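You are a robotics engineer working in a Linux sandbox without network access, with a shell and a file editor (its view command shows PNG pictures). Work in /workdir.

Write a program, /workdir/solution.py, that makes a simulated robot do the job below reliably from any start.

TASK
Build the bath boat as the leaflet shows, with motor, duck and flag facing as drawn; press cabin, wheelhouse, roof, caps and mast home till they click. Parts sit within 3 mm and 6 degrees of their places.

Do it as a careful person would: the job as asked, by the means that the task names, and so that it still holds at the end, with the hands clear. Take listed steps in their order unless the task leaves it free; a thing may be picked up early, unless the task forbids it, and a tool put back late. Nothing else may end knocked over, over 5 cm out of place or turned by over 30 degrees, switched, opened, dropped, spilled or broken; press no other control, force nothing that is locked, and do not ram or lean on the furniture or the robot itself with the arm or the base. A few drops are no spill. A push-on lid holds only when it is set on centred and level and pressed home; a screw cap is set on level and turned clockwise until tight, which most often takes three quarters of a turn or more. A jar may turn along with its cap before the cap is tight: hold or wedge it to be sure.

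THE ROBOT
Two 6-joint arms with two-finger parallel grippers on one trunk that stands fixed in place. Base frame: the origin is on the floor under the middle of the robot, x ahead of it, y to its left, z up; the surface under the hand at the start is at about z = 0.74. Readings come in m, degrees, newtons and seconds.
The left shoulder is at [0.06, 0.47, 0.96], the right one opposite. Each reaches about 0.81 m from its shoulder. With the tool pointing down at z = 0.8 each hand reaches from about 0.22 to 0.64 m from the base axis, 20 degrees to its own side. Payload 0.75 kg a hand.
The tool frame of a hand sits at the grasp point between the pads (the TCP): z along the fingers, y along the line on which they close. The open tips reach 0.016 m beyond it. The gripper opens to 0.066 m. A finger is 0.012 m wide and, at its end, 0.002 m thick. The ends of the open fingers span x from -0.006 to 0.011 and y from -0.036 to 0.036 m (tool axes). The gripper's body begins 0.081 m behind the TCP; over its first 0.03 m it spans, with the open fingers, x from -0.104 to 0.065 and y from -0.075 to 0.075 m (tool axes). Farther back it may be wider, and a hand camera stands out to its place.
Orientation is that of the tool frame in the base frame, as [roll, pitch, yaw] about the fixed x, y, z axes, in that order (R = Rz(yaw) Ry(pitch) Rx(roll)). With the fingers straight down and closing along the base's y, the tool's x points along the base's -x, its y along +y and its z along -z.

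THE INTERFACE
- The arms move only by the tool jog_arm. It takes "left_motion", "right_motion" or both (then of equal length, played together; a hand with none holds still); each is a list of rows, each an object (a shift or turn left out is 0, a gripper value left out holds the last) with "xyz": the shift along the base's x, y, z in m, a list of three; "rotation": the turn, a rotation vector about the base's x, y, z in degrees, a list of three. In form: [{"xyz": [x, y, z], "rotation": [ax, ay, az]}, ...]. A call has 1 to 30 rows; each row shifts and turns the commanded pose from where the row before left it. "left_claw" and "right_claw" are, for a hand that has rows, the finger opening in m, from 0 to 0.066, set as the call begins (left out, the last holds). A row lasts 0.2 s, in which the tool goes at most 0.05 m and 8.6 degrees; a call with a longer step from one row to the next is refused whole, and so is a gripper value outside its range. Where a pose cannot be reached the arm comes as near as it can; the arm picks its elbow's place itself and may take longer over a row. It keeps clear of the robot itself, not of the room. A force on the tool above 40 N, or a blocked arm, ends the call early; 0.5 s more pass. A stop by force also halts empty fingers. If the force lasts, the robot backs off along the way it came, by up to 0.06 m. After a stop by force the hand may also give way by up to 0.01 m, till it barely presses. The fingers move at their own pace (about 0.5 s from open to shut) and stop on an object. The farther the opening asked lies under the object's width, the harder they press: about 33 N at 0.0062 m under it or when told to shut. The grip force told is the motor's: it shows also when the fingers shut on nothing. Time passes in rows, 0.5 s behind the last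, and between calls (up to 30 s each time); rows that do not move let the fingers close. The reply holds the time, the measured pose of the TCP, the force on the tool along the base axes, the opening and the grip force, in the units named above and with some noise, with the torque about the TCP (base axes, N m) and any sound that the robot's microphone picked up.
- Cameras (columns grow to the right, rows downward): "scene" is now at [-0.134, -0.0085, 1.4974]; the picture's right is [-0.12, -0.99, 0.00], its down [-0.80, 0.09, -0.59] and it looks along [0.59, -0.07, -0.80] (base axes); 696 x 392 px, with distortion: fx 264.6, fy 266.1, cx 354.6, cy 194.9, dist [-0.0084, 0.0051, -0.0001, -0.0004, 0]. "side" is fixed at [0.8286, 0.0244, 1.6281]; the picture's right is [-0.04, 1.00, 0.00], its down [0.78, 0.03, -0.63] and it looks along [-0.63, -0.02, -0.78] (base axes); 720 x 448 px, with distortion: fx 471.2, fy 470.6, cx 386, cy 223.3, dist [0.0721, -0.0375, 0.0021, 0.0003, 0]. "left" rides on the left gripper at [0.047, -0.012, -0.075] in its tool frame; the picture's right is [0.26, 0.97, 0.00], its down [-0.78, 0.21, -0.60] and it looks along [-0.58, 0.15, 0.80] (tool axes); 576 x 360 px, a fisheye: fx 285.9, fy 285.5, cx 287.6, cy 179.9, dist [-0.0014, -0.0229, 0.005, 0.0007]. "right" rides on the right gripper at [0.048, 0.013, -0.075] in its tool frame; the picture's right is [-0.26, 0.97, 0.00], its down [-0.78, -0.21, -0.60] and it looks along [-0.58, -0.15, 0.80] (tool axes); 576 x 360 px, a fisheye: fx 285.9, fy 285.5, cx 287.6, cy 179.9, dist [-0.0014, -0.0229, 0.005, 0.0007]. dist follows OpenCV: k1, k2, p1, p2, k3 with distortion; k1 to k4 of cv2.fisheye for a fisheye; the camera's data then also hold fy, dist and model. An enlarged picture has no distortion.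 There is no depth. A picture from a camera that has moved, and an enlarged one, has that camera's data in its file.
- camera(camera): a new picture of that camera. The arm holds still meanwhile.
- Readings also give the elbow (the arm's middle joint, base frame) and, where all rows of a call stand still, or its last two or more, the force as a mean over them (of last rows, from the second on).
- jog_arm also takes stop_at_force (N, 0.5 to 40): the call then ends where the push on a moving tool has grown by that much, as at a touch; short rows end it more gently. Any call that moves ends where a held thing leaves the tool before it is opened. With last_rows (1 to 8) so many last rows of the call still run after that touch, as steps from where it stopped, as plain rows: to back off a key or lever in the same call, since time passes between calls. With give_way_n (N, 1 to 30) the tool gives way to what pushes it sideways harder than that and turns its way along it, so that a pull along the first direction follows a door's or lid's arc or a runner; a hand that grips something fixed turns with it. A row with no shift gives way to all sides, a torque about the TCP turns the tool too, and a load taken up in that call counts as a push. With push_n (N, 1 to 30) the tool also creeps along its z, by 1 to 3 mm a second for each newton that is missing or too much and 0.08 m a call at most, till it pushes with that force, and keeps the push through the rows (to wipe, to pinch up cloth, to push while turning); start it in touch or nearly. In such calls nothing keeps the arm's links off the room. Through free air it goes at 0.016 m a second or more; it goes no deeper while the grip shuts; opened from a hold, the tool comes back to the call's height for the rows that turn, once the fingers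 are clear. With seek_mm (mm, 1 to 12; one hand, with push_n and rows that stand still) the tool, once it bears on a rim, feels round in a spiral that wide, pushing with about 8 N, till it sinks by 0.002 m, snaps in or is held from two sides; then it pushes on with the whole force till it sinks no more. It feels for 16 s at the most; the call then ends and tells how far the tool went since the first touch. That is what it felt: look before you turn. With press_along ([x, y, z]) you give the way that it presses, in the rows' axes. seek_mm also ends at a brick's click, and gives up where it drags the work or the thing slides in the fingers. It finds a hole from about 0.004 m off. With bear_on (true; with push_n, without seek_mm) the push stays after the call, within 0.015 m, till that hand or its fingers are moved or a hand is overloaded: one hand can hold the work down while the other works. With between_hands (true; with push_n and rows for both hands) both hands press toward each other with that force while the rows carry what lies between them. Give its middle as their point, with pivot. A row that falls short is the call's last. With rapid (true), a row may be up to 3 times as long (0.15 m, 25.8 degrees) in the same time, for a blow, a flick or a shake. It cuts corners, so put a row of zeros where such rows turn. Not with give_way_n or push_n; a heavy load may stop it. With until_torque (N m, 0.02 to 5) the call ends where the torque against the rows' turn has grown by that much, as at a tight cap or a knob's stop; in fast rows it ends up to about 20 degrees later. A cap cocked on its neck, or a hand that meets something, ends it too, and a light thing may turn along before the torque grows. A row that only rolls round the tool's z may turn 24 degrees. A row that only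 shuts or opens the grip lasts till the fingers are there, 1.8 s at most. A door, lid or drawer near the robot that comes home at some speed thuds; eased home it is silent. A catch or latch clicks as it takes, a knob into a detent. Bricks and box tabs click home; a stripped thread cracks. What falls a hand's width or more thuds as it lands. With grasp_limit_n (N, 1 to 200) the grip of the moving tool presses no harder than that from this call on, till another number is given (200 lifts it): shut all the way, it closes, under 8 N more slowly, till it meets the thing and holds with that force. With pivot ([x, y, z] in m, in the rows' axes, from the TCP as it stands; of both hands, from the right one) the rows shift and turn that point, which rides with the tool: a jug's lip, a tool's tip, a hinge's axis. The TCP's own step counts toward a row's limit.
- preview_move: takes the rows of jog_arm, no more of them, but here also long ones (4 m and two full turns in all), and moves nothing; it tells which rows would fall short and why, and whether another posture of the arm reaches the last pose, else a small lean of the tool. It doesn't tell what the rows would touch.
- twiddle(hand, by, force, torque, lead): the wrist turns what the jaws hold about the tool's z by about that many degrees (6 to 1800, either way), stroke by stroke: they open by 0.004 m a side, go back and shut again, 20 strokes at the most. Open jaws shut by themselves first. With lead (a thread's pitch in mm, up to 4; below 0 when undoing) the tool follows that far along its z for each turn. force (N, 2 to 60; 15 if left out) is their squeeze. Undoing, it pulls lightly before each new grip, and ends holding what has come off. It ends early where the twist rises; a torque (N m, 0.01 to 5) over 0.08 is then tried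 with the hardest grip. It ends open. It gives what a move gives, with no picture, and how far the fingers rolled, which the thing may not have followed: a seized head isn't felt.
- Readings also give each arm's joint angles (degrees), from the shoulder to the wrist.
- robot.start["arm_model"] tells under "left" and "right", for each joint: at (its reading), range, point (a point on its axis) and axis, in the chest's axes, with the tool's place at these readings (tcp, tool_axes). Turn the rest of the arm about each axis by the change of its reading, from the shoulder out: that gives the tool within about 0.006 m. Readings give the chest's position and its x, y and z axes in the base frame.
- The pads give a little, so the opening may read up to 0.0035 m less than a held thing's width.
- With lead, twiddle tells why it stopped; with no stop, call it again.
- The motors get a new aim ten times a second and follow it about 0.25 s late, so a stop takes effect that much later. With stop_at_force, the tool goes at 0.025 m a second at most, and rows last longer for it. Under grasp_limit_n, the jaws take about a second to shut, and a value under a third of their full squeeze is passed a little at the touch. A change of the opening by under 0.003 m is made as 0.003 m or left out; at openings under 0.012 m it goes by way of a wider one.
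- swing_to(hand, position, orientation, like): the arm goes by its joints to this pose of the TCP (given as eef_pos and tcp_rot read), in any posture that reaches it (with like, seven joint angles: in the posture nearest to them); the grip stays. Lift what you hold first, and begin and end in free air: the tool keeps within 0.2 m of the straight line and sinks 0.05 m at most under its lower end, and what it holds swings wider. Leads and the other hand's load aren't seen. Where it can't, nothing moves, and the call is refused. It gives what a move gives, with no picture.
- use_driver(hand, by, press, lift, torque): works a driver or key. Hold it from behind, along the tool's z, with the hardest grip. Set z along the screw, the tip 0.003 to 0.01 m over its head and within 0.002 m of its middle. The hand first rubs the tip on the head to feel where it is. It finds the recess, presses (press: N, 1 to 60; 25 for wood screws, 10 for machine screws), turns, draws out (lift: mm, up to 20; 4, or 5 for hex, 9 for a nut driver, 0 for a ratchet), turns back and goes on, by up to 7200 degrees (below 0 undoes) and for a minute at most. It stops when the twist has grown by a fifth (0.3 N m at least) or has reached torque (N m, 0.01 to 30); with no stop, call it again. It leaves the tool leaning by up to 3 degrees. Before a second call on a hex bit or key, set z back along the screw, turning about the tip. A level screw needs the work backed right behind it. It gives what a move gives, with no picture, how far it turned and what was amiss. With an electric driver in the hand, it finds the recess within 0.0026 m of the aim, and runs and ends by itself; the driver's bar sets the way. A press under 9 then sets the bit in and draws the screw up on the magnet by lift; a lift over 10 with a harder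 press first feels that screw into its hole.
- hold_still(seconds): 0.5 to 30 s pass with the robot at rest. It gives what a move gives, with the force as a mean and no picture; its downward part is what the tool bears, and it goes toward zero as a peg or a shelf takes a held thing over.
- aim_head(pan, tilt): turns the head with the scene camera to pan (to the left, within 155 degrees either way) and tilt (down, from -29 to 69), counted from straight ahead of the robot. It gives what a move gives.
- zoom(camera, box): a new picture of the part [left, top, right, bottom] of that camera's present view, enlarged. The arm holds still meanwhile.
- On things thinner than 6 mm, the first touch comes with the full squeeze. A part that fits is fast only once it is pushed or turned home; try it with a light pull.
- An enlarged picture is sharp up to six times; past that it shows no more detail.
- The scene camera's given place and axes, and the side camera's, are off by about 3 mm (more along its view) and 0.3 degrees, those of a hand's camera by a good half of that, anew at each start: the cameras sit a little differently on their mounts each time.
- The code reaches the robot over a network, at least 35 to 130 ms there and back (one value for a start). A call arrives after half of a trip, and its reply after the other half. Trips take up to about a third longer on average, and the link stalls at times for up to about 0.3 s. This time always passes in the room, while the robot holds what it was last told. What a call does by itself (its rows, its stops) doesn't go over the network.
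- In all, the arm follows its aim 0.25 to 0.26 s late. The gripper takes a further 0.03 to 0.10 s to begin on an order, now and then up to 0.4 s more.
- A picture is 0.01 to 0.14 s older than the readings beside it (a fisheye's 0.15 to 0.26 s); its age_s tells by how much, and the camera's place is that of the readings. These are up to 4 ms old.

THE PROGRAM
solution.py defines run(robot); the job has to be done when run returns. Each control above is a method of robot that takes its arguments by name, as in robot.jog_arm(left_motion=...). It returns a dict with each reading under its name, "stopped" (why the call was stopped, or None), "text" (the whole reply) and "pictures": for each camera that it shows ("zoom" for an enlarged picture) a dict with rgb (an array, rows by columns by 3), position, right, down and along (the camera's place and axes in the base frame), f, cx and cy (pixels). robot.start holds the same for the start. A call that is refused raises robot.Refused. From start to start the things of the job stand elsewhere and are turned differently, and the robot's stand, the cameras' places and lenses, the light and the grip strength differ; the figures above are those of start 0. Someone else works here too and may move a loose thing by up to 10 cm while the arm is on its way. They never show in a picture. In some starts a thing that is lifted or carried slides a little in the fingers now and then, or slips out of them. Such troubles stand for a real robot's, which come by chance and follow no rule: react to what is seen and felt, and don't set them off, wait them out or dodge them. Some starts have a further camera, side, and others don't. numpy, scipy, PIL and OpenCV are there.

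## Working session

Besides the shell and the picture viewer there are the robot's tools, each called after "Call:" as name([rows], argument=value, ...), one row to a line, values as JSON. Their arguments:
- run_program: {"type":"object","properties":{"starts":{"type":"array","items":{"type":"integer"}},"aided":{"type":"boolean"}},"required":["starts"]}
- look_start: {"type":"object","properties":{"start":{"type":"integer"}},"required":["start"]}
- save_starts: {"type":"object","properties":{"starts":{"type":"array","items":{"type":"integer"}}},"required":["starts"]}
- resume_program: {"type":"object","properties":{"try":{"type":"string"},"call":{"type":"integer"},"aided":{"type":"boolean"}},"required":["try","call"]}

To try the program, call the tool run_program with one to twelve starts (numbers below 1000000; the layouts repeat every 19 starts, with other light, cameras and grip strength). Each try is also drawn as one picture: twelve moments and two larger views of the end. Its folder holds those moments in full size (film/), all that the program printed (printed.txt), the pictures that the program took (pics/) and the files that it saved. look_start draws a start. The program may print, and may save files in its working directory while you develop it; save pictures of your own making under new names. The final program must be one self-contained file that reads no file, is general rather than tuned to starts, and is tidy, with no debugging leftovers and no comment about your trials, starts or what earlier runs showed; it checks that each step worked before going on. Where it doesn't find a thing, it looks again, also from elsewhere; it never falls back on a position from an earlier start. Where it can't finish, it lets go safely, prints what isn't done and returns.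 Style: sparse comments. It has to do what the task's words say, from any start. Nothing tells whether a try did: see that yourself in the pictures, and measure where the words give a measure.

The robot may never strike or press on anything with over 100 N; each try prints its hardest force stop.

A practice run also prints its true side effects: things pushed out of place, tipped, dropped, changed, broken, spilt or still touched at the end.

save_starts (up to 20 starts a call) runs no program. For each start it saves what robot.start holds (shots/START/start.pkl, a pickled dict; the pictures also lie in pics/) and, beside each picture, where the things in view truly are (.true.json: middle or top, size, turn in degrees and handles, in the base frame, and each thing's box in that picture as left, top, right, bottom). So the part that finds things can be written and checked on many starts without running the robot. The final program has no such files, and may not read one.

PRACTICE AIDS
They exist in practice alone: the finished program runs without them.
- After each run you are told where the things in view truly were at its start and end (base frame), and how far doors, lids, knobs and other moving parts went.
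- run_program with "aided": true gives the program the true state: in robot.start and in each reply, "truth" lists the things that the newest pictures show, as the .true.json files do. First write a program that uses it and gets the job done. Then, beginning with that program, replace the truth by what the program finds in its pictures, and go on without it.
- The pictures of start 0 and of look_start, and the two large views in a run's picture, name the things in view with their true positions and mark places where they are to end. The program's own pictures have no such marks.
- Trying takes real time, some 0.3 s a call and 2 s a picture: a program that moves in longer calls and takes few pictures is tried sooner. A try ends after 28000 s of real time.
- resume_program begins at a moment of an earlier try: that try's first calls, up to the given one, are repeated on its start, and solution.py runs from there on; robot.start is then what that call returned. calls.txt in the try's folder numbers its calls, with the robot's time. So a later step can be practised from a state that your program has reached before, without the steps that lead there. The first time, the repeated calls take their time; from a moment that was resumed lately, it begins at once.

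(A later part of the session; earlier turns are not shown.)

```bash
cd /workdir; cat src/o_eyes.py
```

```text
# ---------------------------------------------------------------- keeping track of the things

SEARCH_ORDER = (HULL, DECK, WHEEL, CABIN, ROOF, MOTOR, CAP, CAP, RING, DUCK, MAST, WHEELHOUSE, FUNNEL, FUNNEL, BALLAST)


def model_doubt(sight, size):
    """How far a fit may be off for the shapes being a little wrong: most along the line of sight."""
    along, shape = np.outer(unit(sight), unit(sight)), 0.12 * MM / size
    shift = (0.1 * MM + 0.001 * norm(sight)) ** 2 * np.eye(3) + (norm(sight) * (0.002 + shape)) ** 2 * along
    return block_diag(shift, (0.1 * DEG + shape) ** 2 * np.eye(3))


def in_line(view, body, others):
    """Those of the others that may hide part of a body."""
    eye = view.T[:3, 3]
    sight, size = middle(*body) - eye, body[0].radius
    hiding = []
    for shape, T in others:
        other = middle(shape, T) - eye
        cones = sum(math.asin(min(1, r / norm(v))) for r, v in ((size, sight), (shape.radius, other)))
        if shape in FINGERS.values() or (angle(sight, other) < cones and norm(other) - shape.radius < norm(sight) + size):
            hiding.append((shape, T))
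    return hiding


def visible_share(view, bodies, hiding):
    uv, z = view.project(apply(bodies[0][1], surface(bodies[0][0], 6)))
    inside = float((view.holds(uv) & (z > 0.02)).mean())
    if inside < 0.03:
        return 0.0
    alone, amid = (len(Drawing(view, bodies + others, len(bodies), 40).inside(9999)[0]) for others in ([], hiding))
    return inside * amid / max(alone, 1)


def support(body, views, standing, share=0.6):
    """How well a body suits the pictures that would show such a share of it; each comes with the fingers in it."""
    merits = []
    for view, fingers in views:
        others = in_line(view, body, standing + fingers)
        if (not fingers or norm(middle(*body) - view.T[:3, 3]) < 0.4) and visible_share(view, [body], others) > share:
            guess = best_shift(view.reduced(1.5), [body], others, 12)[1][0][1]
            fit = Fit(view, [body], doubts(6, 3, 5, 8), others, 6, guess)
            merits.append(fit.edges + PAINT_WEIGHT * min(fit.paint, 0.5) - 0.4)
            view.cache.clear()
    return (sum(merits) - 0.12) / (len(merits) + 1)


def convincing(fit):
    return fit.length >= 30 and fit.edges > 0.3 and (fit.score > 0.36 or fit.edges > 0.35)


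def refuted(fit):
    return fit.length >= 30 and fit.edges < (0.24 if fit.paint < -0.8 else 0.15)


class Bench:
    """The two arms and the things on the table, as far as the cameras have shown them."""

    def __init__(self, robot):
        self.robot, self.belief = robot, Belief()
        self.arms = [Arm(robot, self.belief, name) for name in ("left", "right")]
        self.things = [Thing(self.belief, kind) for kind in SEARCH_ORDER]
        self.hull, self.furniture, self.boards = self.things[0], [(STAND, np.eye(4))], []
        self.caution, self.given_up, self.uneasy, self.side_of_view = 20, [], False, 0.0

    def the(self, kind):
        return next(t for t in self.things if t.kind is kind)

    def places(self, seat):
        return [self.the(seat.mate).T @ seat.local @ fit for fit in seat.kind.fits]

    @property
    def fixtures(self):
        return self.furniture + [board.body for board in self.boards]

    def bodies(self, *without):
        held = [arm.held for arm in self.arms]
        return self.fixtures + [t.body for t in self.things if t.placed and t not in without and t not in held]

    def relief(self, *without):
        return Relief(self.bodies(*without))

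    def group(self, thing):
        """A thing and all that is built firmly onto it; the deck has play on its posts."""
        firm = [t for t in self.things if t.parent is thing and t.built and t.kind is not DECK]
        return [thing] + [member for t in firm for member in self.group(t)]

    def inside(self, P):
        return self.between_boards.find_simplex(P[..., :2]) >= 0

    def park(self, arm):
        if not arm.parked:
            goal = pose([0.25, 0.46 * arm.side, 1.08], DOWN)
            arm.fly(goal, self.relief() if self.boards else Relief([(STAND, np.eye(4)), (UNSEEN, np.eye(4))]), self.caution)
            arm.parked = True

    def fly(self, arm, goal, descent=0.0):
        self.park(self.arms[arm is self.arms[0]])
        arm.fly(goal, self.relief(), self.caution, descent)

    def overview(self, pan=0):
        """A sharp picture of the table from the head, with the arms out of the way."""
        for arm in self.arms:
            self.park(arm)
        self.robot.aim_head(pan=pan, tilt=52)
        whole = View(self.robot.camera(camera="scene")["pictures"]["scene"])
        uv = whole.project(np.array(list(itertools.product((0.18, 0.72), (-0.62, 0.62), (0.74, 0.8)))))[0]
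        tile = whole.size // 6
        low, high = np.maximum(uv.min(0), 0), np.minimum(uv.max(0), whole.size) - tile
        xs, ys = (np.linspace(a, b, math.ceil((b - a) / (n - 3)) + 1).astype(int) for a, b, n in zip(low, high, tile))
        boxes = [[int(v) for v in (x, y, x + tile[0], y + tile[1])] for y in ys for x in xs]
        return View(stitched([self.robot.zoom(camera="scene", box=box)["pictures"]["zoom"] for box in boxes]))

    def survey(self):
        for pan in (0, 12, -12):
            view = self.overview(pan)
            self.search(view, self.hull, region(0.17, 0.56, -0.62, 0.62))
            fits = [find(view, kind, self.bodies(), region(0.17, 0.5, *sorted((0.1 * side, 0.55 * side))), 3)
                    for kind, side in zip(BOARDS, (1, -1))]
            if all(found and found[0].edges > 0.2 for found in fits):
                break
        else:
            raise Trouble("the parts boards are not in sight")
        for kind, (fit, *_) in zip(BOARDS, fits):
            self.boards.append(Thing(self.belief, kind))
            self.boards[-1].reset(pose([*fit.T[:2, 3], TABLE], rz(heading(fit.T))), doubts(4, 0.1, 0.02, 1))
        self.centre = np.mean([board.T[:3, 3] for board in self.boards], 0)
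        self.between_boards = Delaunay(np.vstack([apply(board.T, board.shape.convex)[:, :2] for board in self.boards]))
        for kind, offset in ((LEAFLET, (0.3, 0, 0)), (TRAY, (0.29, 0.4, 0)), (TRAY, (0.29, -0.4, 0))):
            T = fit_near(view, kind, self.centre + offset, self.bodies()).T
            self.furniture.append((kind.shape, pose([*T[:2, 3], TABLE], rz(heading(T)))))
        for thing in self.things:
            if not thing.known:
                self.search(view, thing, self.near_boards(0.0))
        self.tour(view, 0.03)

    def near_boards(self, more):
        x, y, _ = self.centre
        return region(max(0.17, x - 0.14 - more), x + 0.21 + more, y - 0.53 - more, y + 0.53 + more)

    def sought(self, thing):
        """What to look for, which is a thing with all that it carries, and the other things that stand about."""
        kind, load = thing.kind, [t for t in self.things if t.rides_on(thing)]
        if load:
            kind = Kind(kind.name, merged([(t.shape, inv(thing.T) @ t.T) for t in [thing, *load]]), kind.paint, kind.grips)
        return kind, [t.body for t in self.things if t.known and t is not thing and t not in load]

    def search(self, view, thing, allowed):
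        kind, standing = self.sought(thing)
        fingers = [finger.body for arm in self.arms for finger in arm.fingers]
        for fit in find(view, kind, self.fixtures + standing + fingers, allowed, wrong=thing.wrong)[:1]:
            if fit.score > 0.4 and fit.edges > 0.25:
                self.put_at(thing, fit.T)

    def weigh(self, views, thing, allowed):
        """Puts a thing where several pictures agree best that it is."""
        kind, standing = self.sought(thing)
        poses = []
        for view, fingers in views:
            poses += [fit.T for fit in find(view, kind, self.fixtures + standing + fingers, allowed)[:3] if fit.edges > 0.25]
            view.cache.clear()
        if thing.known:
            poses = [thing.T] + [T for T in poses if norm(middle(thing.shape, T) - thing.middle) > 0.015]
        supports = [support((kind.shape, T), views, standing + self.furniture[:1])
                    - 0.08 * mistakes(kind.shape, T, thing.wrong) for T in poses]
        if poses and max(supports) > (max(supports[0] + 0.03, -0.02) if thing.known else -0.08):
            self.put_at(thing, poses[np.argmax(supports)])

    def put_at(self, thing, T, bearer=None):
        if thing is self.hull:
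            thing.reset(pose([*T[:2, 3], TABLE], rz(heading(T))), doubts(5, 3, 0.5, 3))
        else:
            thing.reset(T, doubts(5, 4, 6, 6), bearer)
        thing.known = thing.placed = True
        thing.rested = thing.sure = False
        thing.facing = 0.0
        self.rest(thing)

    def lose(self, thing):
        if not thing.sure:
            thing.wrong.append(thing.middle)
        thing.hand_over(None)
        thing.known = False

    def rest(self, thing):
        """Takes in that a loose thing touches the ground and does not sink into it."""
        if thing.parent:
            return
        margin = 0.001
        if self.boards:
            H = min(self.boards, key=lambda board: norm(board.middle - thing.middle)).relative_to(thing)[:2]
            margin += math.sqrt(np.diag(H @ self.belief.P @ H.T).max())
        if not thing.rested:
            self.settle(thing, margin)
        points = apply(thing.T, thing.shape.convex)
        sunk = (ground(points, self.fixtures, -2 * margin) - points[:, 2]).max()
        if sunk > 0.0012:
            thing.loosen(doubts(0.3, 0.5, 1, 0) * (sunk / MM) ** 2)
            self.belief.observe(thing.relative_to(None)[2:3], np.array([sunk]), [0.3 * MM])
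            thing.loosen(doubts(0, max(0.0, sunk / MM - 3), 0, 0))

    def settle(self, thing, margin):
        """A thing lies flat where it can; else its lowest point is on the ground. Boards' edges are known within margin."""
        T, H, P = thing.T, thing.relative_to(None), self.belief.P
        points = apply(T, thing.shape.convex)
        heights = np.array([ground(points, self.fixtures, grown) for grown in (-margin, margin)])
        flat = levelled(thing.kind, -T[2, :3])
        upright = abs(flat[2]) > 0.5
        axes = np.array([unit(np.cross(T[:3, 2], EZ))] if thing.kind.rolls and not upright else [EX, EY])
        turn = axes @ rotvec(align(T[:3, :3] @ flat, -EZ))
        wobble = math.sqrt(np.diag(axes @ H[3:] @ P @ H[3:].T @ axes.T).max())
        even = np.ptp(heights) == 0 or thing is self.hull
        lies_flat = norm(turn) < 15 * DEG if even else norm(turn) < 2.5 * DEG and wobble < 1.2 * DEG
        if lies_flat and (upright or thing.kind not in (DUCK, MAST)):
            height = TABLE if thing is self.hull else heights.max()
            rise = height + ((thing.shape.convex - thing.shape.middle) @ flat).max() - thing.middle[2]
            rows, residual = np.vstack([H[2], axes @ H[3:]]), np.r_[rise, turn]
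            spread = np.array([0.25 * MM] + [0.1 * DEG + 0.1 * MM / thing.shape.radius] * len(axes))
        elif even or (wobble < 2 * DEG and norm(turn) > 4 * DEG):
            k = points[:, 2].argmin()
            if np.ptp(heights[:, k]) > 0 and points[k, 2] > TABLE + 0.004:
                return
            rows = (lever(points[k] - thing.middle) @ H)[2:3]
            residual, spread = heights[:1, k] - points[k, 2], np.array([0.5 * MM + wobble * thing.shape.radius / 2])
        else:
            return
        if np.all(residual ** 2 < 12 * (np.diag(rows @ P @ rows.T) + 4 * spread ** 2)):
            self.belief.observe(rows, residual, spread)
            thing.rested = len(rows) > 1 or wobble < DEG

    def track(self, view, camera, group, hiding, beat=0.0):
        """Fits a rigid group to a hand's picture and, if that convinces, takes it into the belief."""
        rough = None
        while True:
            view.T, bodies = camera.T, [t.body for t in group]
            others = in_line(view, bodies[0], [t.body for t in hiding])
            centre = middle(*bodies[0])
            H = lever(centre) @ (group[0].jacobian() - camera.jacobian())
            doubt = H @ self.belief.P @ H.T + model_doubt(centre - view.T[:3, 3], bodies[0][0].radius)
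            outline = Drawing(view, bodies + others, len(bodies), 60).outline(60)
            if len(outline.P) < 12:
                return rough
            J = sensitivity(view, *outline.locate(view), centre)
            reach, guess = 6 if rough else 2.5 * math.sqrt(np.percentile(((J @ doubt) * J).sum(1), 80)), None
            if reach > 16:
                small = view.reduced(min(reach / 16, 8))
                guess = best_shift(small, bodies, others, 18)[1][0][1]
                reach = min(reach, 4 * view.f / small.f + 6)
            fit = Fit(view, bodies, doubt, others, max(reach, 6), guess)
            fit.taken = convincing(fit) and fit.edges > beat and fit.change @ fit.prior @ fit.change < 60
            if not fit.taken:
                return rough or fit
            final = rough or (guess is None and norm(fit.change[:3]) < 2 * MM and norm(fit.change[3:]) < 2 * DEG)
            self.belief.absorb(H, doubt, fit, final)
            if final:
                return fit
            rough = fit

    def hiding(self, arm, group):
        elsewhere = [other.held for other in self.arms if other is not arm]
        return arm.fingers + [t for t in self.things if t.known and t not in group + elsewhere]

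    def look(self, arm, *focus):
        """Takes a picture with a hand's camera and follows up the things in it. Returns those that were recognised."""
        self.view = view = arm.photo()
        eye, seen = view.T[:3, 3], []
        if not arm.held and arm.width > 0.06 and self.caution:
            self.track(view, arm.camera, arm.fingers, [])
        near = [t for t in self.things if t.known and norm(t.middle - eye) < 0.3 + t.shape.radius
                and (t in focus or not t.parent or (t.kind is DECK and t.built))]
        for thing in sorted(near, key=lambda t: (t.parent is not None, t in focus and t is not self.hull,
                                                 -t.shape.radius / norm(t.middle - eye))):
            if thing.known and self.follow_up(view, arm, thing, thing in focus):
                seen.append(thing)
                self.rest(thing)
        for board in self.boards if seen and self.caution else ():
            if norm(board.middle - eye) < 0.35:
                self.track(view, arm.camera, [board], self.hiding(arm, []))
        for thing in seen:
            self.rest(thing)
        return seen

    def follow_up(self, view, arm, thing, wanted):
        """Brings a thing's pose up to date; one that is plainly not there counts as lost."""
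        view.T, group = arm.camera.T, self.group(thing)
        hiding = self.hiding(arm, group)
        share = visible_share(view, [t.body for t in group], in_line(view, thing.body, [t.body for t in hiding]))
        fit = share > (0.04 if wanted or thing is self.hull else 0.5) and self.track(view, arm.camera, group, hiding)
        if not fit:
            return False
        plain = share > (0.25 if wanted or thing is self.hull else 0.75)
        plain |= thing is self.hull and fit.length >= 150 and fit.edges < 0.1
        if not fit.taken and (wanted or (plain and (refuted(fit) or convincing(fit)))):
            fit = self.find_again(view, arm, thing, fit) or fit
        thing.doubted = plain and not fit.taken and refuted(fit)
        if thing.doubted and not thing.built and thing is not arm.held:
            self.lose(thing)
        if fit.taken and share > 0.7 and not thing.built:
            if not thing.sure or (wanted and not (thing is arm.held and thing.kind is MAST)):
                self.check_twins(view, arm, thing, fit.others)
            if thing.kind is DUCK:
                self.check_facing(view, arm, thing, fit.others)
        return fit.taken

    def find_again(self, view, arm, thing, first):
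        """Looks more widely round the place where a thing was expected."""
        group, held = self.group(thing), thing is arm.held
        hiding, beat = self.hiding(arm, group), 0.0 if convincing(first) else first.edges + 0.08
        if thing is self.hull:
            strays = [] if held else [doubts(6, 0.3, 0.3, 3), doubts(20, 0.3, 0.3, 10)]
        elif held:
            strays = [np.diag(np.square([4 * MM, MM, 4 * MM, 4 * DEG, 14 * DEG, 4 * DEG]))]
        else:
            strays = [doubts(1.5, 0.5, 0.5, 3) if thing.built else doubts(4, 3, 5, 8)]
        for doubt in strays:
            before = self.belief.P.copy()
            thing.loosen(doubt)
            fit = self.track(view, arm.camera, group, hiding, beat)
            if fit and fit.taken:
                thing.rested = False
                return fit
            self.belief.P = before
        if thing is self.hull or thing.built:
            return None
        view.T, others = arm.camera.T, [t.body for t in hiding]
        if held:
            fit = fit_in_hand(view, thing.body, arm.tool.T, first.others)
            if convincing(fit) and fit.edges > first.edges + 0.12:
                return self.turn_to(view, arm, thing, fit.T)
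        else:
            fit = fit_near(view, thing.kind, thing.middle, self.fixtures + others)
            if fit.edges > max(0.4, beat) and fit.score > 0.5 and apart(thing.shape, fit.T, others):
                self.put_at(thing, fit.T)
                return self.track(view, arm.camera, group, hiding)
        return None

    def turn_to(self, view, arm, thing, T):
        thing.local, thing.rested = thing.local @ inv(thing.T) @ T, False
        thing.loosen(doubts(1.5, 1.5, 4, 8))
        return self.track(view, arm.camera, [thing], self.hiding(arm, [thing]))

    def check_twins(self, view, arm, thing, others):
        """Tries the poses that look nearly the same, lying flat where a thing seems to lean, and all after a missed grasp."""
        view.T, doubt, kind = arm.camera.T, doubts(1.5, 1.5, 4, 12), thing.kind
        fit = Fit(view, [thing.body], doubt, others, 6)
        same_way_up, down = kind is MAST and thing.parent, -thing.T[2, :3]
        rivals = [fit.T @ turn for turn in kind.twins if turn[2, 2] > 0 or not same_way_up]
        if not thing.parent and angle(levelled(kind, down), down) > 3 * DEG:
            flat = thing.T @ about(thing.shape.middle / MM, align(levelled(kind, down), down))
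            rivals.append(grounded(view, thing.shape, flat, self.fixtures))
        if thing.missed and not thing.parent:
            rivals.append(fit_near(view, kind, thing.middle, self.fixtures + others).T)
        best = best_of(view, fit, rivals, doubt, 0.06 if thing.sure else 0.02)
        if best is not fit and convincing(best) and (thing is not arm.held or best.edges > fit.edges):
            self.turn_to(view, arm, thing, best.T)
        thing.sure = thing.sure or norm(thing.middle - view.T[:3, 3]) < 0.2

    def check_facing(self, view, arm, duck, others):
        """The beak is small and often hidden, so what the pictures say of it is added up."""
        view.T = arm.camera.T
        duck.facing = 0.9 * duck.facing + beak_evidence(view, duck.T, others)
        best = duck.facing.argmax()
        if duck.facing[best] > duck.facing[[-1, 0, 1]].max() + 0.02:
            duck.facing = np.roll(duck.facing, -best)
            self.turn_to(view, arm, duck, duck.T @ DUCK_TURNS[best])

    def vantage(self, arm, target, away, turn=None):
        """A pose from which a hand's camera sees a spot from so far away, and what it costs."""
        yaws = np.arange(0, 360, 15) * DEG
        sight = apply(arm.mount, away * unit([0, -0.12, 1]))
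        T = np.array([pose(target - rz(yaw) @ DOWN @ sight, rz(yaw) @ DOWN) for yaw in yaws])
        cost = posture_cost(arm.tool, T) + (0 if turn is None else 1 - np.cos(yaws - turn))
        cost[self.relief().clearance(placed(T, arm.points(WIDE)), 15 + self.caution)[0] < (15 + self.caution) * MM] = np.inf
        return T[cost.argmin()], cost.min()

    def come_round(self, target, away):
        """Brings a hand's camera to see a spot, each time from another side. Returns that arm, if either can."""
        self.side_of_view += 2.4
        choices = [(*self.vantage(arm, target, away, self.side_of_view), arm) for arm in self.arms]
        T, cost, arm = min(choices, key=lambda choice: choice[1])
        if np.isinf(cost):
            return None
        self.fly(arm, T)
        return arm

    def last_view(self, arm):
        self.view.T, self.view.cache = arm.camera.T, {}
        return self.view, [finger.body for finger in arm.fingers]

    def search_boat(self, thing):
        """Looks from three sides for a part that may have fallen on the boat, or into its seat."""
        views, kind = [], thing.kind
        for _ in range(3):
            arm = self.hull.known and self.come_round(self.hull.middle + 0.03 * EZ, 0.25)
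            if arm:
                arm.grip(WIDE)
                self.look(arm)
                views.append(self.last_view(arm))
        if not (views and self.hull.known):
            return
        boat = [t.body for t in self.things if t is self.hull or t.rides_on(self.hull)]
        relief, seats = Relief(boat), [seat for seat in STEPS if seat.kind is kind]
        seated = [shifted(T, up * seat.entry * EZ) for seat in seats for T in self.places(seat) for up in (0, 0.5, 1)]
        fallen = list(fallen_poses(kind, odd_spot(views, kind, boat, relief), relief))
        poses = [fit_among(view, kind, poses, boat + fingers).T for view, fingers in views for poses in (seated, fallen)]
        poses = [T for T in poses if apart(kind.shape, T, [body for body in boat if body[0] is kind.shape])]
        supports = [support((kind.shape, T), views, boat, 0.25) - 0.08 * mistakes(kind.shape, T, thing.wrong) for T in poses]
        if poses and max(supports) > -0.03:
            self.put_at(thing, poses[np.argmax(supports)], self.the(seats[0].mate))

    def tour(self, overview, more):
        """Each hand looks over its side of the table, which tells how it truly sits and settles doubtful things."""
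        spots = ((0.0, 0.0, 1.0), (0.1, 0.2, 2.6), (0.1, 0.42, 0.8), (-0.04, 0.4, -1.2), (-0.04, 0.2, 0.0))
        views, seen = [(overview, [])], []
        overview.cache.clear()
        for arm, (x, y, turn) in itertools.product(self.arms, spots):
            target = self.centre + [x, y * arm.side, 0] if y or not self.hull.known else self.hull.middle
            T, cost = self.vantage(arm, target, 0.27, -turn * arm.side)
            if np.isfinite(cost) and not arm.held:
                self.fly(arm, T)
                arm.grip(WIDE)
                seen += self.look(arm)
                views.append(self.last_view(arm))
        for thing in self.things:
            if not (thing.known and (thing.parent or thing.sure or (seen.count(thing) > 1 and not thing.wrong))):
                self.weigh(views, thing, self.near_boards(more))

    def review(self, view):
        """Loose parts that the head's picture does not show at their places count as lost."""
        standing = [t for t in self.things if t.known and not any(t is arm.held for arm in self.arms)]
        for thing in standing:
            if not thing.parent and thing is not self.hull:
                others = in_line(view, thing.body, [t.body for t in standing if t is not thing]) + self.furniture[:1]
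                guess = best_shift(view.reduced(1.5), [thing.body], others, 12)[1][0][1]
                fit = Fit(view, [thing.body], doubts(8, 2, 3, 4), others, 6, guess)
                if fit.score < 0.36 and visible_share(view, [thing.body], others) > 0.6:
                    self.lose(thing)

    def locate(self, *wanted):
        """Looks for lost things from the head and, where one of the wanted stays in doubt, with the hands.

        A boat that is found just where it was lost shows that the hands are not where they are believed to be."""
        if self.uneasy or any(not t.known and (t in wanted or t not in self.given_up) for t in self.things):
            view, self.uneasy = self.overview(), False
            self.review(view)
            lost, berth = [t for t in self.things if not t.known], self.hull.middle
            for thing in lost:
                self.search(view, thing, self.near_boards(0.1))
            misled = self.hull in lost and self.hull.known and norm(self.hull.middle - berth) < 0.012
            for arm in self.arms if misled else ():
                arm.tool.loosen(JOINT_DOUBT)
            for thing in wanted:
                if not thing.known:
                    self.search_boat(thing)
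            if misled or any(t in lost and not t.parent and (t.wrong or not t.known) for t in wanted):
                self.tour(view, 0.1)
        self.given_up = [t for t in self.things if not t.known]
        for thing in wanted:
            if not thing.known:
                thing.wrong = []
                raise Trouble(f"the {thing.name} is not in sight")
```

```bash
cd /workdir; cat src/p_job.py
```

```text
# ---------------------------------------------------------------- building

SLANT = 0.2
PECKS = [np.zeros(3)] * 2 + [r * MM * rz(a * DEG)[:, 0] for r, turn in ((0.9, 0), (1.7, 45))
                             for a in np.add((0, 180, 90, 270), turn)]


class Placing:
    """A held part on its way to a pose on the table or, riding with the mate, to a seat."""

    def __init__(self, part, move, seat=None, mate=None):
        self.part, self.move, self.arm, self.seat, self.mate = part, move, move.arm, seat, mate
        self.entry, self.clear = (seat.entry, seat.clear) if seat else (0.0, 0.0)
        self.local = inv(mate.T) @ move.goal if mate else move.goal
        shape, up = part.shape, self.local[2, :3]
        self.lead = shape.middle + up * ((shape.convex - shape.middle) @ up).min() * (part.kind is not WHEEL)
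        self.aside = np.zeros(3)

    @property
    def goal(self):
        return self.mate.T @ self.local if self.mate else self.local

    @property
    def offset(self):
        return apply(self.part.T, self.lead) - apply(self.goal, self.lead)

    @property
    def height(self):
        return self.offset[2]

    @property
    def tilt(self):
        return angle(self.part.T[2, :3], self.goal[2, :3])

    @property
    def point(self):
        return apply(self.part.local, self.lead)

    def aim(self, height):
        """The way down slants inward while there is room, so that shoulder and elbow never have to turn back."""
        slant = SLANT * np.clip(height - self.clear - 0.002, 0, 0.03) * self.arm.outward(self.goal)
        return shifted(self.goal, self.aside + slant + height * EZ) @ inv(self.part.local), self.point


class Builder(Bench):
    def __init__(self, robot):
        super().__init__(robot)
        self.move = self.hold = self.moored = None
        self.shunned, self.retakes = [], 0

    def nearest_place(self, part, seat):
        return min(self.places(seat), key=lambda T: norm(gap(T, part.T)[3:]))

    def misfit(self, part, seat):
        """Shift and turn from the nearest right place to a part, in the mate's axes."""
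        here, goal = (inv(self.the(seat.mate).T) @ T for T in (part.T, self.nearest_place(part, seat)))
        turn = gap(goal, here)[3:]
        if len(part.kind.fits) >= 24:
            turn = rotvec(align(goal[:3, 2], here[:3, 2]))
        return np.r_[middle(part.shape, here) - middle(part.shape, goal), turn]

    def stops(self, part, seat, relief, all_ways):
        kind, now = part.kind, levelled(part.kind, -part.T[2, :3])
        downs = [] if kind is MAST else [kind.rests[0]]
        if abs(now[2]) < 0.5:
            downs.append(now)
        if all_ways:
            downs += [levelled(kind, down) for down in kind.rests[1:]]
        spots = free_spots(self.arms, relief, self.inside, min(kind.shape.radius, 0.05), 2 if all_ways else 4)
        stops = [resting(kind.shape, down, a * DEG, spot) for spot in spots for a in range(0, 360, 30) for down in downs]
        if kind is MAST:
            stops += [self.the(seat.mate).T @ seat.local @ pose(R=rz(a * DEG)) for a in range(15, 360, 15)]
        return stops

    def next_move(self, part, seat):
        relief, stays, best = self.relief(part), self.sits(part, seat, seat.play), None
        goals = [self.nearest_place(part, seat)] if stays and seat.play else self.places(seat)
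        for effort in range(1 if stays else 3 if self.hold else 4):
            relief.care = 0.5 if effort == 3 else 1.0
            stops = self.stops(part, seat, relief, effort > 1) if effort else ()
            best = plan(self.arms, part.kind, part.T, goals, relief, stops, seat.entry, True, 0.0, self.hold, self.shunned)
            if best and (effort or best.cost < EXTRA_MOVE + 0.5):
                break
        return best

    def way_in(self, part, move, relief):
        """The direction from which the open fingers can reach a grasp."""
        T = part.T @ move.grasp
        ways = [unit(EZ - T[:3, 1] * T[2, 1]), -T[:3, 2]]
        play = (move.opening - move.width) / 2

        def bumps(way):
            poses = np.array([shifted(T, way * d) for d in (0.006, 0.014, 0.024, 0.036)])
            room = room_cost(relief, move.arm.side, poses, np.full(4, move.width), np.full(4, play))
            return np.isinf(room).sum() + sum(not Grasps.clear(part.kind, inv(part.T) @ P, move.width, play) for P in poses)

        return min(ways, key=bumps)

    def standoff(self, part, move, way):
        """How far back from a grasp the fingertips are still clear of the part."""
        up = (part.T @ move.grasp)[:3, :3].T @ way
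        P = apply(inv(move.grasp), surface(part.shape, 2.5)) - [PINCH, 0, 0.016]
        beside = (np.abs(np.abs(P[:, 1]) - move.width / 2) < 0.003) & (np.abs(P @ np.cross(up, EY)) < 0.012)
        return np.clip((P[beside] @ up).max(initial=0) + 0.001, 0.014, 0.04)

    def over(self, arm, T, relief, width, least):
        """The pose raised until the hand, opened so wide, is clear of all things."""
        clearance = relief.clearance(placed(T[None], arm.points(width)), 8)[0][0]
        return shifted(T, EZ * max(least, 0.012 - clearance))

    def check(self, arm, thing):
        """Looks at a thing; one that was never recognised from close by is searched for once more."""
        seen = thing in self.look(arm, thing)
        if not (seen or thing.sure or thing.parent or thing.wrong):
            self.lose(thing)
        if not thing.known:
            raise Trouble(f"the {thing.name} is not where it was")

    def revisit(self, thing):
        """Looks at a thing afresh from close by."""
        arm = self.come_round(thing.middle, 0.18)
        if not arm:
            return self.lose(thing)
        thing.loosen(doubts(2, 2, 4, 4))
        thing.sure = thing.rested = False
        self.check(arm, thing)

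    def pick(self, part, move):
        """Takes hold of a part, unless it turns out to lie otherwise than planned for."""
        arm, planned = move.arm, part.T
        way = self.way_in(part, move, self.relief(part))
        near = self.standoff(part, move, way)

        def grasp(back):
            return shifted(part.T @ move.grasp, back * (way + 0.0014 / near * arm.outward(part.T)))

        def as_planned():
            self.check(arm, part)
            return norm(middle(part.shape, planned) - part.middle) < 0.005 and norm(gap(planned, part.T)[3:]) < 8 * DEG

        self.fly(arm, self.over(arm, grasp(near + 0.021), self.relief(), WIDE, 0.005), 0.015)
        if arm.width < WIDE - 0.002:
            arm.grip(WIDE)
        if not part.parent and part is not self.hull:
            part.loosen(doubts(1, 2, 3, 3))
            part.rested = False
        if not as_planned():
            return False
        planned = part.T
        arm.steer(grasp(near + 0.018), move.pinch)
        arm.grip(move.opening)
        arm.steer(grasp(near + 0.008), move.pinch)
        if not as_planned():
            return False
        arm.reach(grasp(near), move.pinch, (0.6, 2, 1.2), 3)
        for back in np.linspace(near, 0.005, math.ceil(near / 0.015) + 1)[1:]:
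            if not arm.landed:
                arm.steer(grasp(back), move.pinch, 0.005)
        if not arm.landed:
            arm.steer(grasp(0.0), move.pinch, 0.003, slack=(0.5, 0.35, 1.2))
        if not arm.landed:
            arm.reach(grasp(0.0), move.pinch, (0.8, 0.6, 1.5), 2)
        if arm.miss(grasp(0.0), move.pinch, arm.tool.q)[0][2] > -0.0035:
            arm.grip(0)
        if not -0.0045 < arm.width - move.width < 0.002:
            self.shunned.append(move)
            arm.grip(move.opening)
            arm.steer(shifted(arm.tool.T, way * 0.035))
            part.loosen(doubts(3, 1, 5, 10))
            self.uneasy = part.missed = True
            raise Trouble(f"the fingers missed the {part.name}")
        self.grasped(part, move)
        return True

    def grasped(self, part, move):
        """Takes in that the closed fingers have centred the part and squared it up."""
        arm = move.arm
        part.hand_over(arm.tool)
        part.loosen(np.diag(np.square([0.6 * MM, 2 * MM, 0.6 * MM, 4 * DEG, 2 * DEG, 4 * DEG])))
        centre, axis = apply(move.grasp, move.pinch), move.grasp[:3, 1]
        if part.kind.rolls and abs(axis[2]) < 0.5:
            axis = unit(part.local[1, :3] * [1, 1, 0])
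            centre = centre * [0, 0, 1]
        H = np.zeros((3, len(self.belief.P)))
        H[:, part.slot] = np.vstack([lever(apply(part.local, centre) - apply(part.local, part.pivot))[1], np.eye(6)[[3, 5]]])
        turn = rotvec(align(part.local[:3, :3] @ axis, EY))
        self.belief.observe(H, np.r_[-apply(part.local, centre)[1], turn[[0, 2]]], [0.3 * MM, DEG, DEG])
        arm.held, self.hold = part, move
        part.rested = part.built = part.doubted = part.missed = False

    def lift(self, arm, height):
        start = arm.tool.T
        for up in np.linspace(0.006, height, math.ceil(height / 0.025) + 1):
            arm.steer(shifted(start, up * EZ), pace=0.004 if up < 0.01 else 0.008, slack=(0.5, 1.5, 1.5))

    def inspect(self, arm, part, mate=None):
        """Looks at a part and at all that bears its mate."""
        bearers = [t for t in self.things if mate and (t is mate or (t.kind in (HULL, DECK) and mate.rides_on(t)))]
        self.look(arm, part, *bearers)
        if mate and not self.hull.known:
            raise Trouble("the boat has moved")

    def watch(self, placing):
        part, move = placing.part, placing.move
        part.loosen(doubts(0.4, 0.4, 1, 1))
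        self.inspect(move.arm, part, placing.mate)
        slid = gap(move.grasp, inv(part.local))
        if norm(apply(part.local @ move.grasp, move.pinch) - move.pinch) > 0.005 or norm(slid[3:]) > 10 * DEG:
            raise Trouble(f"the {part.name} has slid in the fingers")
        if part.doubted and placing.seat and len(self.shunned) < 3:
            self.shunned.append(move)
            raise Trouble(f"the {part.name} hangs askew in the fingers")

    def approach(self, placing):
        arm, entry = placing.arm, placing.entry
        self.fly(arm, placing.aim(max(entry + 0.03, placing.clear + 0.012))[0], 0.015)
        for stages in ((), (0.021, 0.014), (0.009, 0.005)) if placing.seat else ((), (0.02, 0.012)):
            for above in stages:
                arm.steer(*placing.aim(entry + above))
            self.watch(placing)
            if norm(placing.goal[:3, 3] - placing.move.goal[:3, 3]) > 0.012:
                raise Trouble("the boat has shifted")

    def set_down(self, part, move):
        placing = Placing(part, move)
        self.approach(placing)
        self.lower(placing, 0.0008)
        self.release(placing)

    def insert(self, part, move, seat):
        """Leaves the held part in its seat. One that has clicked is never lifted, for the boat would come along."""
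        arm, placing = move.arm, Placing(part, move, seat, self.the(seat.mate))
        arm.clicked = False
        try:
            self.bring_in(placing)
        except Trouble:
            if not arm.clicked:
                raise
        part.snapped = arm.clicked and move.final
        self.release(placing)

    def bring_in(self, placing):
        """Brings a part into its seat and, unless it is to be taken out again, pushes it home."""
        arm, part, move = placing.arm, placing.part, placing.move
        clicks = placing.seat.clicks and move.final
        if norm(placing.offset) > 0.005:
            self.approach(placing)
            self.engage(placing)
            self.lower(placing, 0.0008 if move.final else 0.003)
            self.dragged(placing)
        if move.final and (clicks or part.kind is DUCK or placing.height > 0.0018) and not arm.clicked:
            part.loosen(doubts(0.5, 0.5, 2, 1))
            self.watch(placing)
            if part.kind in (DUCK, MAST):
                self.face(placing)
            if part.kind is WHEELHOUSE and self.retakes < 2:
                self.mind_duck(placing)
            if norm(placing.offset[:2]) < 0.0025 and placing.tilt < 7 * DEG:
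                self.push_home(placing, clicks)
            elif clicks or placing.height > 0.005:
                self.withdraw(placing, "is not square in its seat")
        if placing.height > (0.003 if clicks else 0.008 if part.kind is WHEEL else 0.006) and not arm.clicked:
            self.withdraw(placing, "does not go in")
        if part.kind is ROOF and arm.clicked:
            self.straighten_deck(placing)

    def face(self, placing):
        """Turns a part in its round seat until it points the right way."""
        for _ in range(3):
            turn = heading(inv(placing.part.T) @ placing.goal)
            if abs(turn) < 2 * DEG:
                return
            placing.arm.steer(placing.part.T @ pose(R=rz(turn)) @ inv(placing.part.local), placing.point, touching=True)
            self.jostled(placing.mate, 1.5)
            self.watch(placing)

    def straighten_deck(self, placing):
        """The deck can turn a little about its posts; the roof, once it is fast, is a handle to turn it back."""
        arm, deck = placing.arm, self.the(DECK)
        for _ in range(2):
            self.inspect(arm, placing.part, placing.mate)
            turn = self.misfit(deck, DECK_SEAT)[5]
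            if abs(turn) < DEG:
                return
            back = about([-25, 0, 0], rz(-turn))
            arm.steer(deck.T @ back @ inv(deck.T) @ arm.tool.T, placing.point, 0.004, True, (0.35, 0.7, 0.3))
            deck.local = deck.local @ back
            self.jostled(placing.mate, 1.0)

    def slide(self, placing):
        """Moves a part across to the middle of its seat."""
        arm, across = placing.arm, placing.mate.T[:3, 1]
        arm.reach(shifted(arm.tool.T, -across * (across @ placing.offset)), placing.move.pinch, (0.35, 0.7, 0.7), 3)
        self.release(placing)

    def mind_duck(self, placing):
        """The wheelhouse can brush the beak on its way down; then it comes off again, and the duck is set anew."""
        duck, view = self.the(DUCK), self.view
        view.T = placing.arm.camera.T
        others = in_line(view, duck.body, [t.body for t in self.hiding(placing.arm, [duck])])
        ahead = Fit(view, [(duck.shape, placing.mate.T @ DUCK_SEAT.local)], doubts(0.7, 0.3, 1, 0.01), others, 6).T
        evidence = beak_evidence(view, ahead, others)
        if evidence.max() > max(evidence[0] + 0.04, 0.12):
            duck.reset(ahead @ DUCK_TURNS[evidence.argmax()], doubts(0.6, 0.5, 1.5, 4), placing.mate)
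            duck.built, duck.facing = False, 0.0
            self.retakes += 1
            self.withdraw(placing, "has turned the duck")

    def withdraw(self, placing, why):
        self.shunned.append(placing.move)
        self.lift(placing.arm, max(0.01, placing.clear + 0.015 - placing.height))
        self.hull.loosen(doubts(2, 0, 0, 1))
        raise Trouble(f"the {placing.part.name} {why}")

    def engage(self, placing):
        """Dips the part into its seat; where it lands on the rim, it looks and tries again, later a little aside."""
        arm, entry, caught = placing.arm, placing.entry, placing.seat.caught

        def engaged():
            return placing.height < caught or arm.clicked

        for attempt, placing.aside in enumerate(PECKS):
            arm.steer(*placing.aim(entry + 0.0025))
            arm.reach(*placing.aim(entry + 0.0015), tries=3)
            arm.steer(*placing.aim(caught - 0.0017), 0.0025, True)
            for deeper in (0.003, 0.0055):
                if not engaged() and arm.force[2] < 9:
                    self.sink(placing, caught - deeper)
            for radius in (0.0015, 0.003) if self.may_shake(placing, attempt) else ():
                if not engaged():
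                    arm.shake(placing.point, radius)
                if not engaged():
                    self.sink(placing, caught - 0.003)
            if engaged():
                return
            arm.steer(*placing.aim(entry + 0.012), 0.004)
            arm.steer(*placing.aim(entry + 0.006))
            self.jostled(placing.mate, 0.7)
            placing.part.loosen(doubts(0.3, 0.3, 2, 0.5))
            self.watch(placing)
        self.withdraw(placing, "does not find its seat")

    def may_shake(self, placing, attempt):
        """Shaking helps a part in, but it may turn the duck on its peg."""
        return not self.the(DUCK).built or placing.mate is self.hull or attempt >= 6

    def sink(self, placing, height):
        placing.arm.steer(*placing.aim(height), 0.004, True, (0.7, 0.4, 0.8))

    def lower(self, placing, enough):
        """Goes down step by step, the harder the more it sticks, until the part is low enough or sinks no more."""
        arm, stalls, deeper = placing.arm, 0, 0.0
        while placing.height > enough and not (placing.seat and arm.clicked):
            before = placing.height
            height = before - 0.012 if before > 0.016 else 0.003 if before > 0.006 else enough - 0.0008
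            self.sink(placing, height - deeper)
            deeper = np.clip(deeper + 0.7 * (placing.height - height), 0, 0.007) if placing.seat else 0.0
            if before - placing.height < 0.001:
                stalls += 1
                if placing.height < 0.003 or stalls == (3 if placing.seat else 2):
                    return
                if placing.seat and not self.the(DUCK).built:
                    arm.shake(placing.point, 0.002)

    def jostled(self, mate, mm):
        self.hull.loosen(doubts(mm, 0, 0, 0.6 * mm))
        for deck in self.things:
            if deck.kind is DECK and deck.built:
                deck.loosen(doubts(0.5, 0, 0, 1.5 if mate.kind in (DECK, WHEELHOUSE) else 0.7))

    def dragged(self, placing):
        """The boat is light, so it follows a part that is in its seat."""
        offset = placing.offset * [1, 1, 0]
        self.hull.local = shifted(self.hull.local, offset)
        self.jostled(placing.mate, 1 + 0.6 * norm(offset) / MM)
        placing.aside = np.zeros(3)

    def push_home(self, placing, clicks):
        """Pushes harder step by step until the part has clicked or, if it has no click, is down."""
        arm = placing.arm
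        for force in (10, 16, 21, 26, 30, 32, 34, 34) if clicks else (8, 12, 16, 20, 24):
            if arm.clicked or (placing.height < 0.001 and not clicks):
                break
            arm.press(force)
        arm.press(3)
        self.dragged(placing)

    def release(self, placing):
        arm, part, move = placing.arm, placing.part, placing.move
        arm.grip(move.opening)
        arm.held = self.hold = None
        if placing.seat:
            spin = heading(inv(placing.goal) @ part.T) * part.kind.rolls
            rise = max(0.5, 0.7 * placing.height / MM)
            play = 2.0 if part.kind is WHEEL else 0.6
            part.reset(placing.goal @ pose(R=rz(spin)), doubts(play, rise, 1 + rise, 2.5), placing.mate)
        else:
            part.hand_over(None)
            part.loosen(doubts(1.5, 1 + abs(placing.height) / MM, 5, 3))
            self.rest(part)
        move.grasp = inv(part.T) @ arm.tool.T
        way = self.way_in(part, move, self.relief(part))
        start = arm.tool.T
        arm.steer(shifted(start, way * 0.008), move.pinch, 0.004, slack=(0.5, 1.5, 1.5))
        arm.steer(shifted(start, way * 0.03), move.pinch, slack=(0.5, 1.5, 1.5))
        clear = self.over(arm, arm.tool.T, self.relief(), WIDE, 0.0)
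        if clear[2, 3] > arm.tool.T[2, 3] + 0.006:
            arm.steer(clear, pace=0.015, slack=(1, 1.5, 1.5))
        arm.grip(WIDE)
        self.inspect(arm, part, placing.mate)

    def let_go(self):
        """Sets the held part down on a free spot, much as it hangs in the hand."""
        move = copy.copy(self.hold)
        arm, part = move.arm, move.arm.held
        down = -part.T[2, :3]
        if angle(levelled(part.kind, down), down) < 20 * DEG:
            down = levelled(part.kind, down)
        relief = self.relief()
        spots = free_spots([arm], relief, self.inside, min(part.shape.radius, 0.05))
        goals = np.array([part.T] + [resting(part.shape, down, a * DEG, spot) for spot in spots for a in range(0, 360, 30)])
        hands = goals @ inv(part.local)
        short = np.maximum(0.002 - relief.clearance(placed(hands, arm.points(move.opening)), 3)[0], 0)
        cost = posture_cost(arm.tool, hands) + 400 * short
        cost[0] = 100
        best = cost.argmin()
        move.goal, move.grasp = shifted(goals[best], max(0.0, short[best] - 0.002) * EZ), inv(part.local)
        self.set_down(part, move)

    def recover(self):
        """After trouble: a stopped hand goes up a little, and a part that has left the fingers counts as lost."""
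        for arm in self.arms:
            with contextlib.suppress(Trouble):
                if arm.stopped and not arm.parked:
                    self.uneasy = True
                    self.shunned += [self.move] if self.move else []
                    arm.follow([arm.tool.q])
                    arm.follow(arm.column(arm.tool.T, arm.tool.T[2, 3] + 0.02, 0, arm.tool.q), 0.006)
            if arm.held:
                with contextlib.suppress(Trouble):
                    arm.grip(0)
                if arm.width < max(self.hold.width - 0.006, 0.0012):
                    self.lose(arm.held)
                    arm.held.placed = False
                    arm.held = self.hold = None

    def tow(self, relief):
        """Slides the boat nearer by its mast socket or its stern. Tells whether there is a way to."""
        goals, gains = slides(self.hull.T, relief)
        self.move = move = goals and plan(self.arms, TOWED_HULL, self.hull.T, goals, self.relief(self.hull),
                                               goal_costs=-30 * gains, shunned=self.shunned)
        if move and self.pick(self.hull, move):
            start, way = move.arm.tool.T, (move.goal - self.hull.T)[:3, 3] * [1, 1, 0]
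            with contextlib.suppress(Trouble):
                for share in np.linspace(0, 1, int(norm(way) / 0.02) + 2)[1:]:
                    move.arm.steer(shifted(start, share * way + 0.001 * EZ), move.pinch, slack=(1, 0.5, 1))
            self.release(Placing(self.hull, move))
        return bool(move)

    def berth(self):
        """Brings the hull to where both arms can work on it; it is lifted only while it is empty."""
        for _ in range(8):
            try:
                self.locate(self.hull)
                load = [t for t in self.things if t.rides_on(self.hull)]
                relief = self.relief(self.hull, *load)
                parts = [(t.kind, t.T if t.placed else self.hull.T) for t in self.things]
                poses, costs, stay = berths(self.arms, self.hull.T, parts, relief, self.inside)
                if stay[0] and not self.hold:
                    break
                self.move = move = not load and plan(self.arms, HULL, self.hull.T, poses[~stay], relief,
                                                     goal_costs=costs[~stay], hold=self.hold, shunned=self.shunned)
                if move and (self.hold or self.pick(self.hull, move)):
                    self.lift(move.arm, 0.02)
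                    self.set_down(self.hull, move)
                    break
                if self.hold:
                    self.let_go()
                elif not move and not self.tow(relief):
                    break
            except Trouble:
                self.recover()
        self.moored = self.hull.middle

    def sits(self, part, seat, play=0.0):
        off, askew = self.misfit(part, seat), 3.3 if part.kind is DUCK else 4.5
        near = norm(off[:2]) < 0.0018 + play and abs(off[2]) < 0.003 and norm(off[3:]) < askew * DEG
        return near and part.parent is self.the(seat.mate)

    def advance(self, part, seat):
        """One move of a part toward its seat. Tells whether it was the one that should bring it home."""
        if not self.hold and norm(self.hull.middle - self.moored) > 0.04:
            self.berth()
        self.locate(part, self.hull)
        move = None if self.hold and part.doubted else self.next_move(part, seat)
        if not move and self.hold:
            self.let_go()
            return False
        if not move:
            self.revisit(part)
            raise Trouble(f"no way to take the {part.name} to its place")
        self.move = move
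        if not self.hold:
            seated, stays = part.parent is not None, move.final and self.sits(part, seat, seat.play)
            if not self.pick(part, move):
                return False
            if stays and seat.play:
                self.slide(Placing(part, move, seat, self.the(seat.mate)))
                return True
            if not stays:
                self.lift(move.arm, seat.clear + 0.012 if seated else 0.02)
        if norm((self.the(seat.mate).T @ seat.local)[:3, 3] - move.goal[:3, 3]) < 0.04:
            self.insert(part, move, seat)
        else:
            self.set_down(part, move)
        return move.final

    def install(self, seat):
        self.move, self.shunned, presses, reason = None, [], 0, "it does not sit right"
        for _ in range(10):
            part = min((t for t in self.things if t.kind is seat.kind and not t.built),
                       key=lambda t: (not t.parent, not t.known, norm(t.middle - self.hull.middle)))
            duck_first = seat.kind is WHEELHOUSE and not self.the(DUCK).built
            if duck_first and not self.hold:
                self.install(DUCK_SEAT)
            try:
                if duck_first and self.hold:
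                    self.let_go()
                elif self.advance(part, seat) and self.sits(part, seat):
                    presses, reason = presses + 1, "it does not click"
                    part.built = not seat.clicks or (presses > 1 and self.misfit(part, seat)[2] < 0.0008)
            except Trouble as trouble:
                reason = str(trouble)
                self.recover()
            if part.built or (part.snapped and not self.hold):
                part.built = True
                return
        raise Trouble(f"the {seat.kind.name} is not in place ({reason})")

    def mind_wheel(self):
        """The paddle wheel can creep along its axle while the boat is worked on."""
        wheel = self.the(WHEEL)
        wheel.built = wheel.sure = False
        for _ in range(3):
            try:
                if wheel.known and not wheel.sure:
                    self.revisit(wheel)
            except Trouble:
                self.recover()
        wheel.built = wheel.known and abs(self.misfit(wheel, WHEEL_SEAT)[1]) < 0.0018
        if not wheel.built:
            self.install(WHEEL_SEAT)

    def build(self):
        self.survey()
        self.caution = 0
        self.berth()
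        for seat in STEPS:
            self.install(seat)
        self.mind_wheel()

    def finish(self):
        """Leaves both hands empty and clear."""
        for _ in range(3):
            try:
                if self.hold:
                    self.locate()
                    self.let_go()
                for arm in self.arms:
                    self.park(arm)
                return
            except Trouble:
                self.recover()


def run(robot):
    builder = Builder(robot)
    try:
        builder.build()
    except Trouble as trouble:
        left = [thing.name for thing in builder.things[1:] if not thing.built]
        print(f"The boat is not finished: {trouble}. Not fitted: {', '.join(left)}.")
    builder.finish()
```

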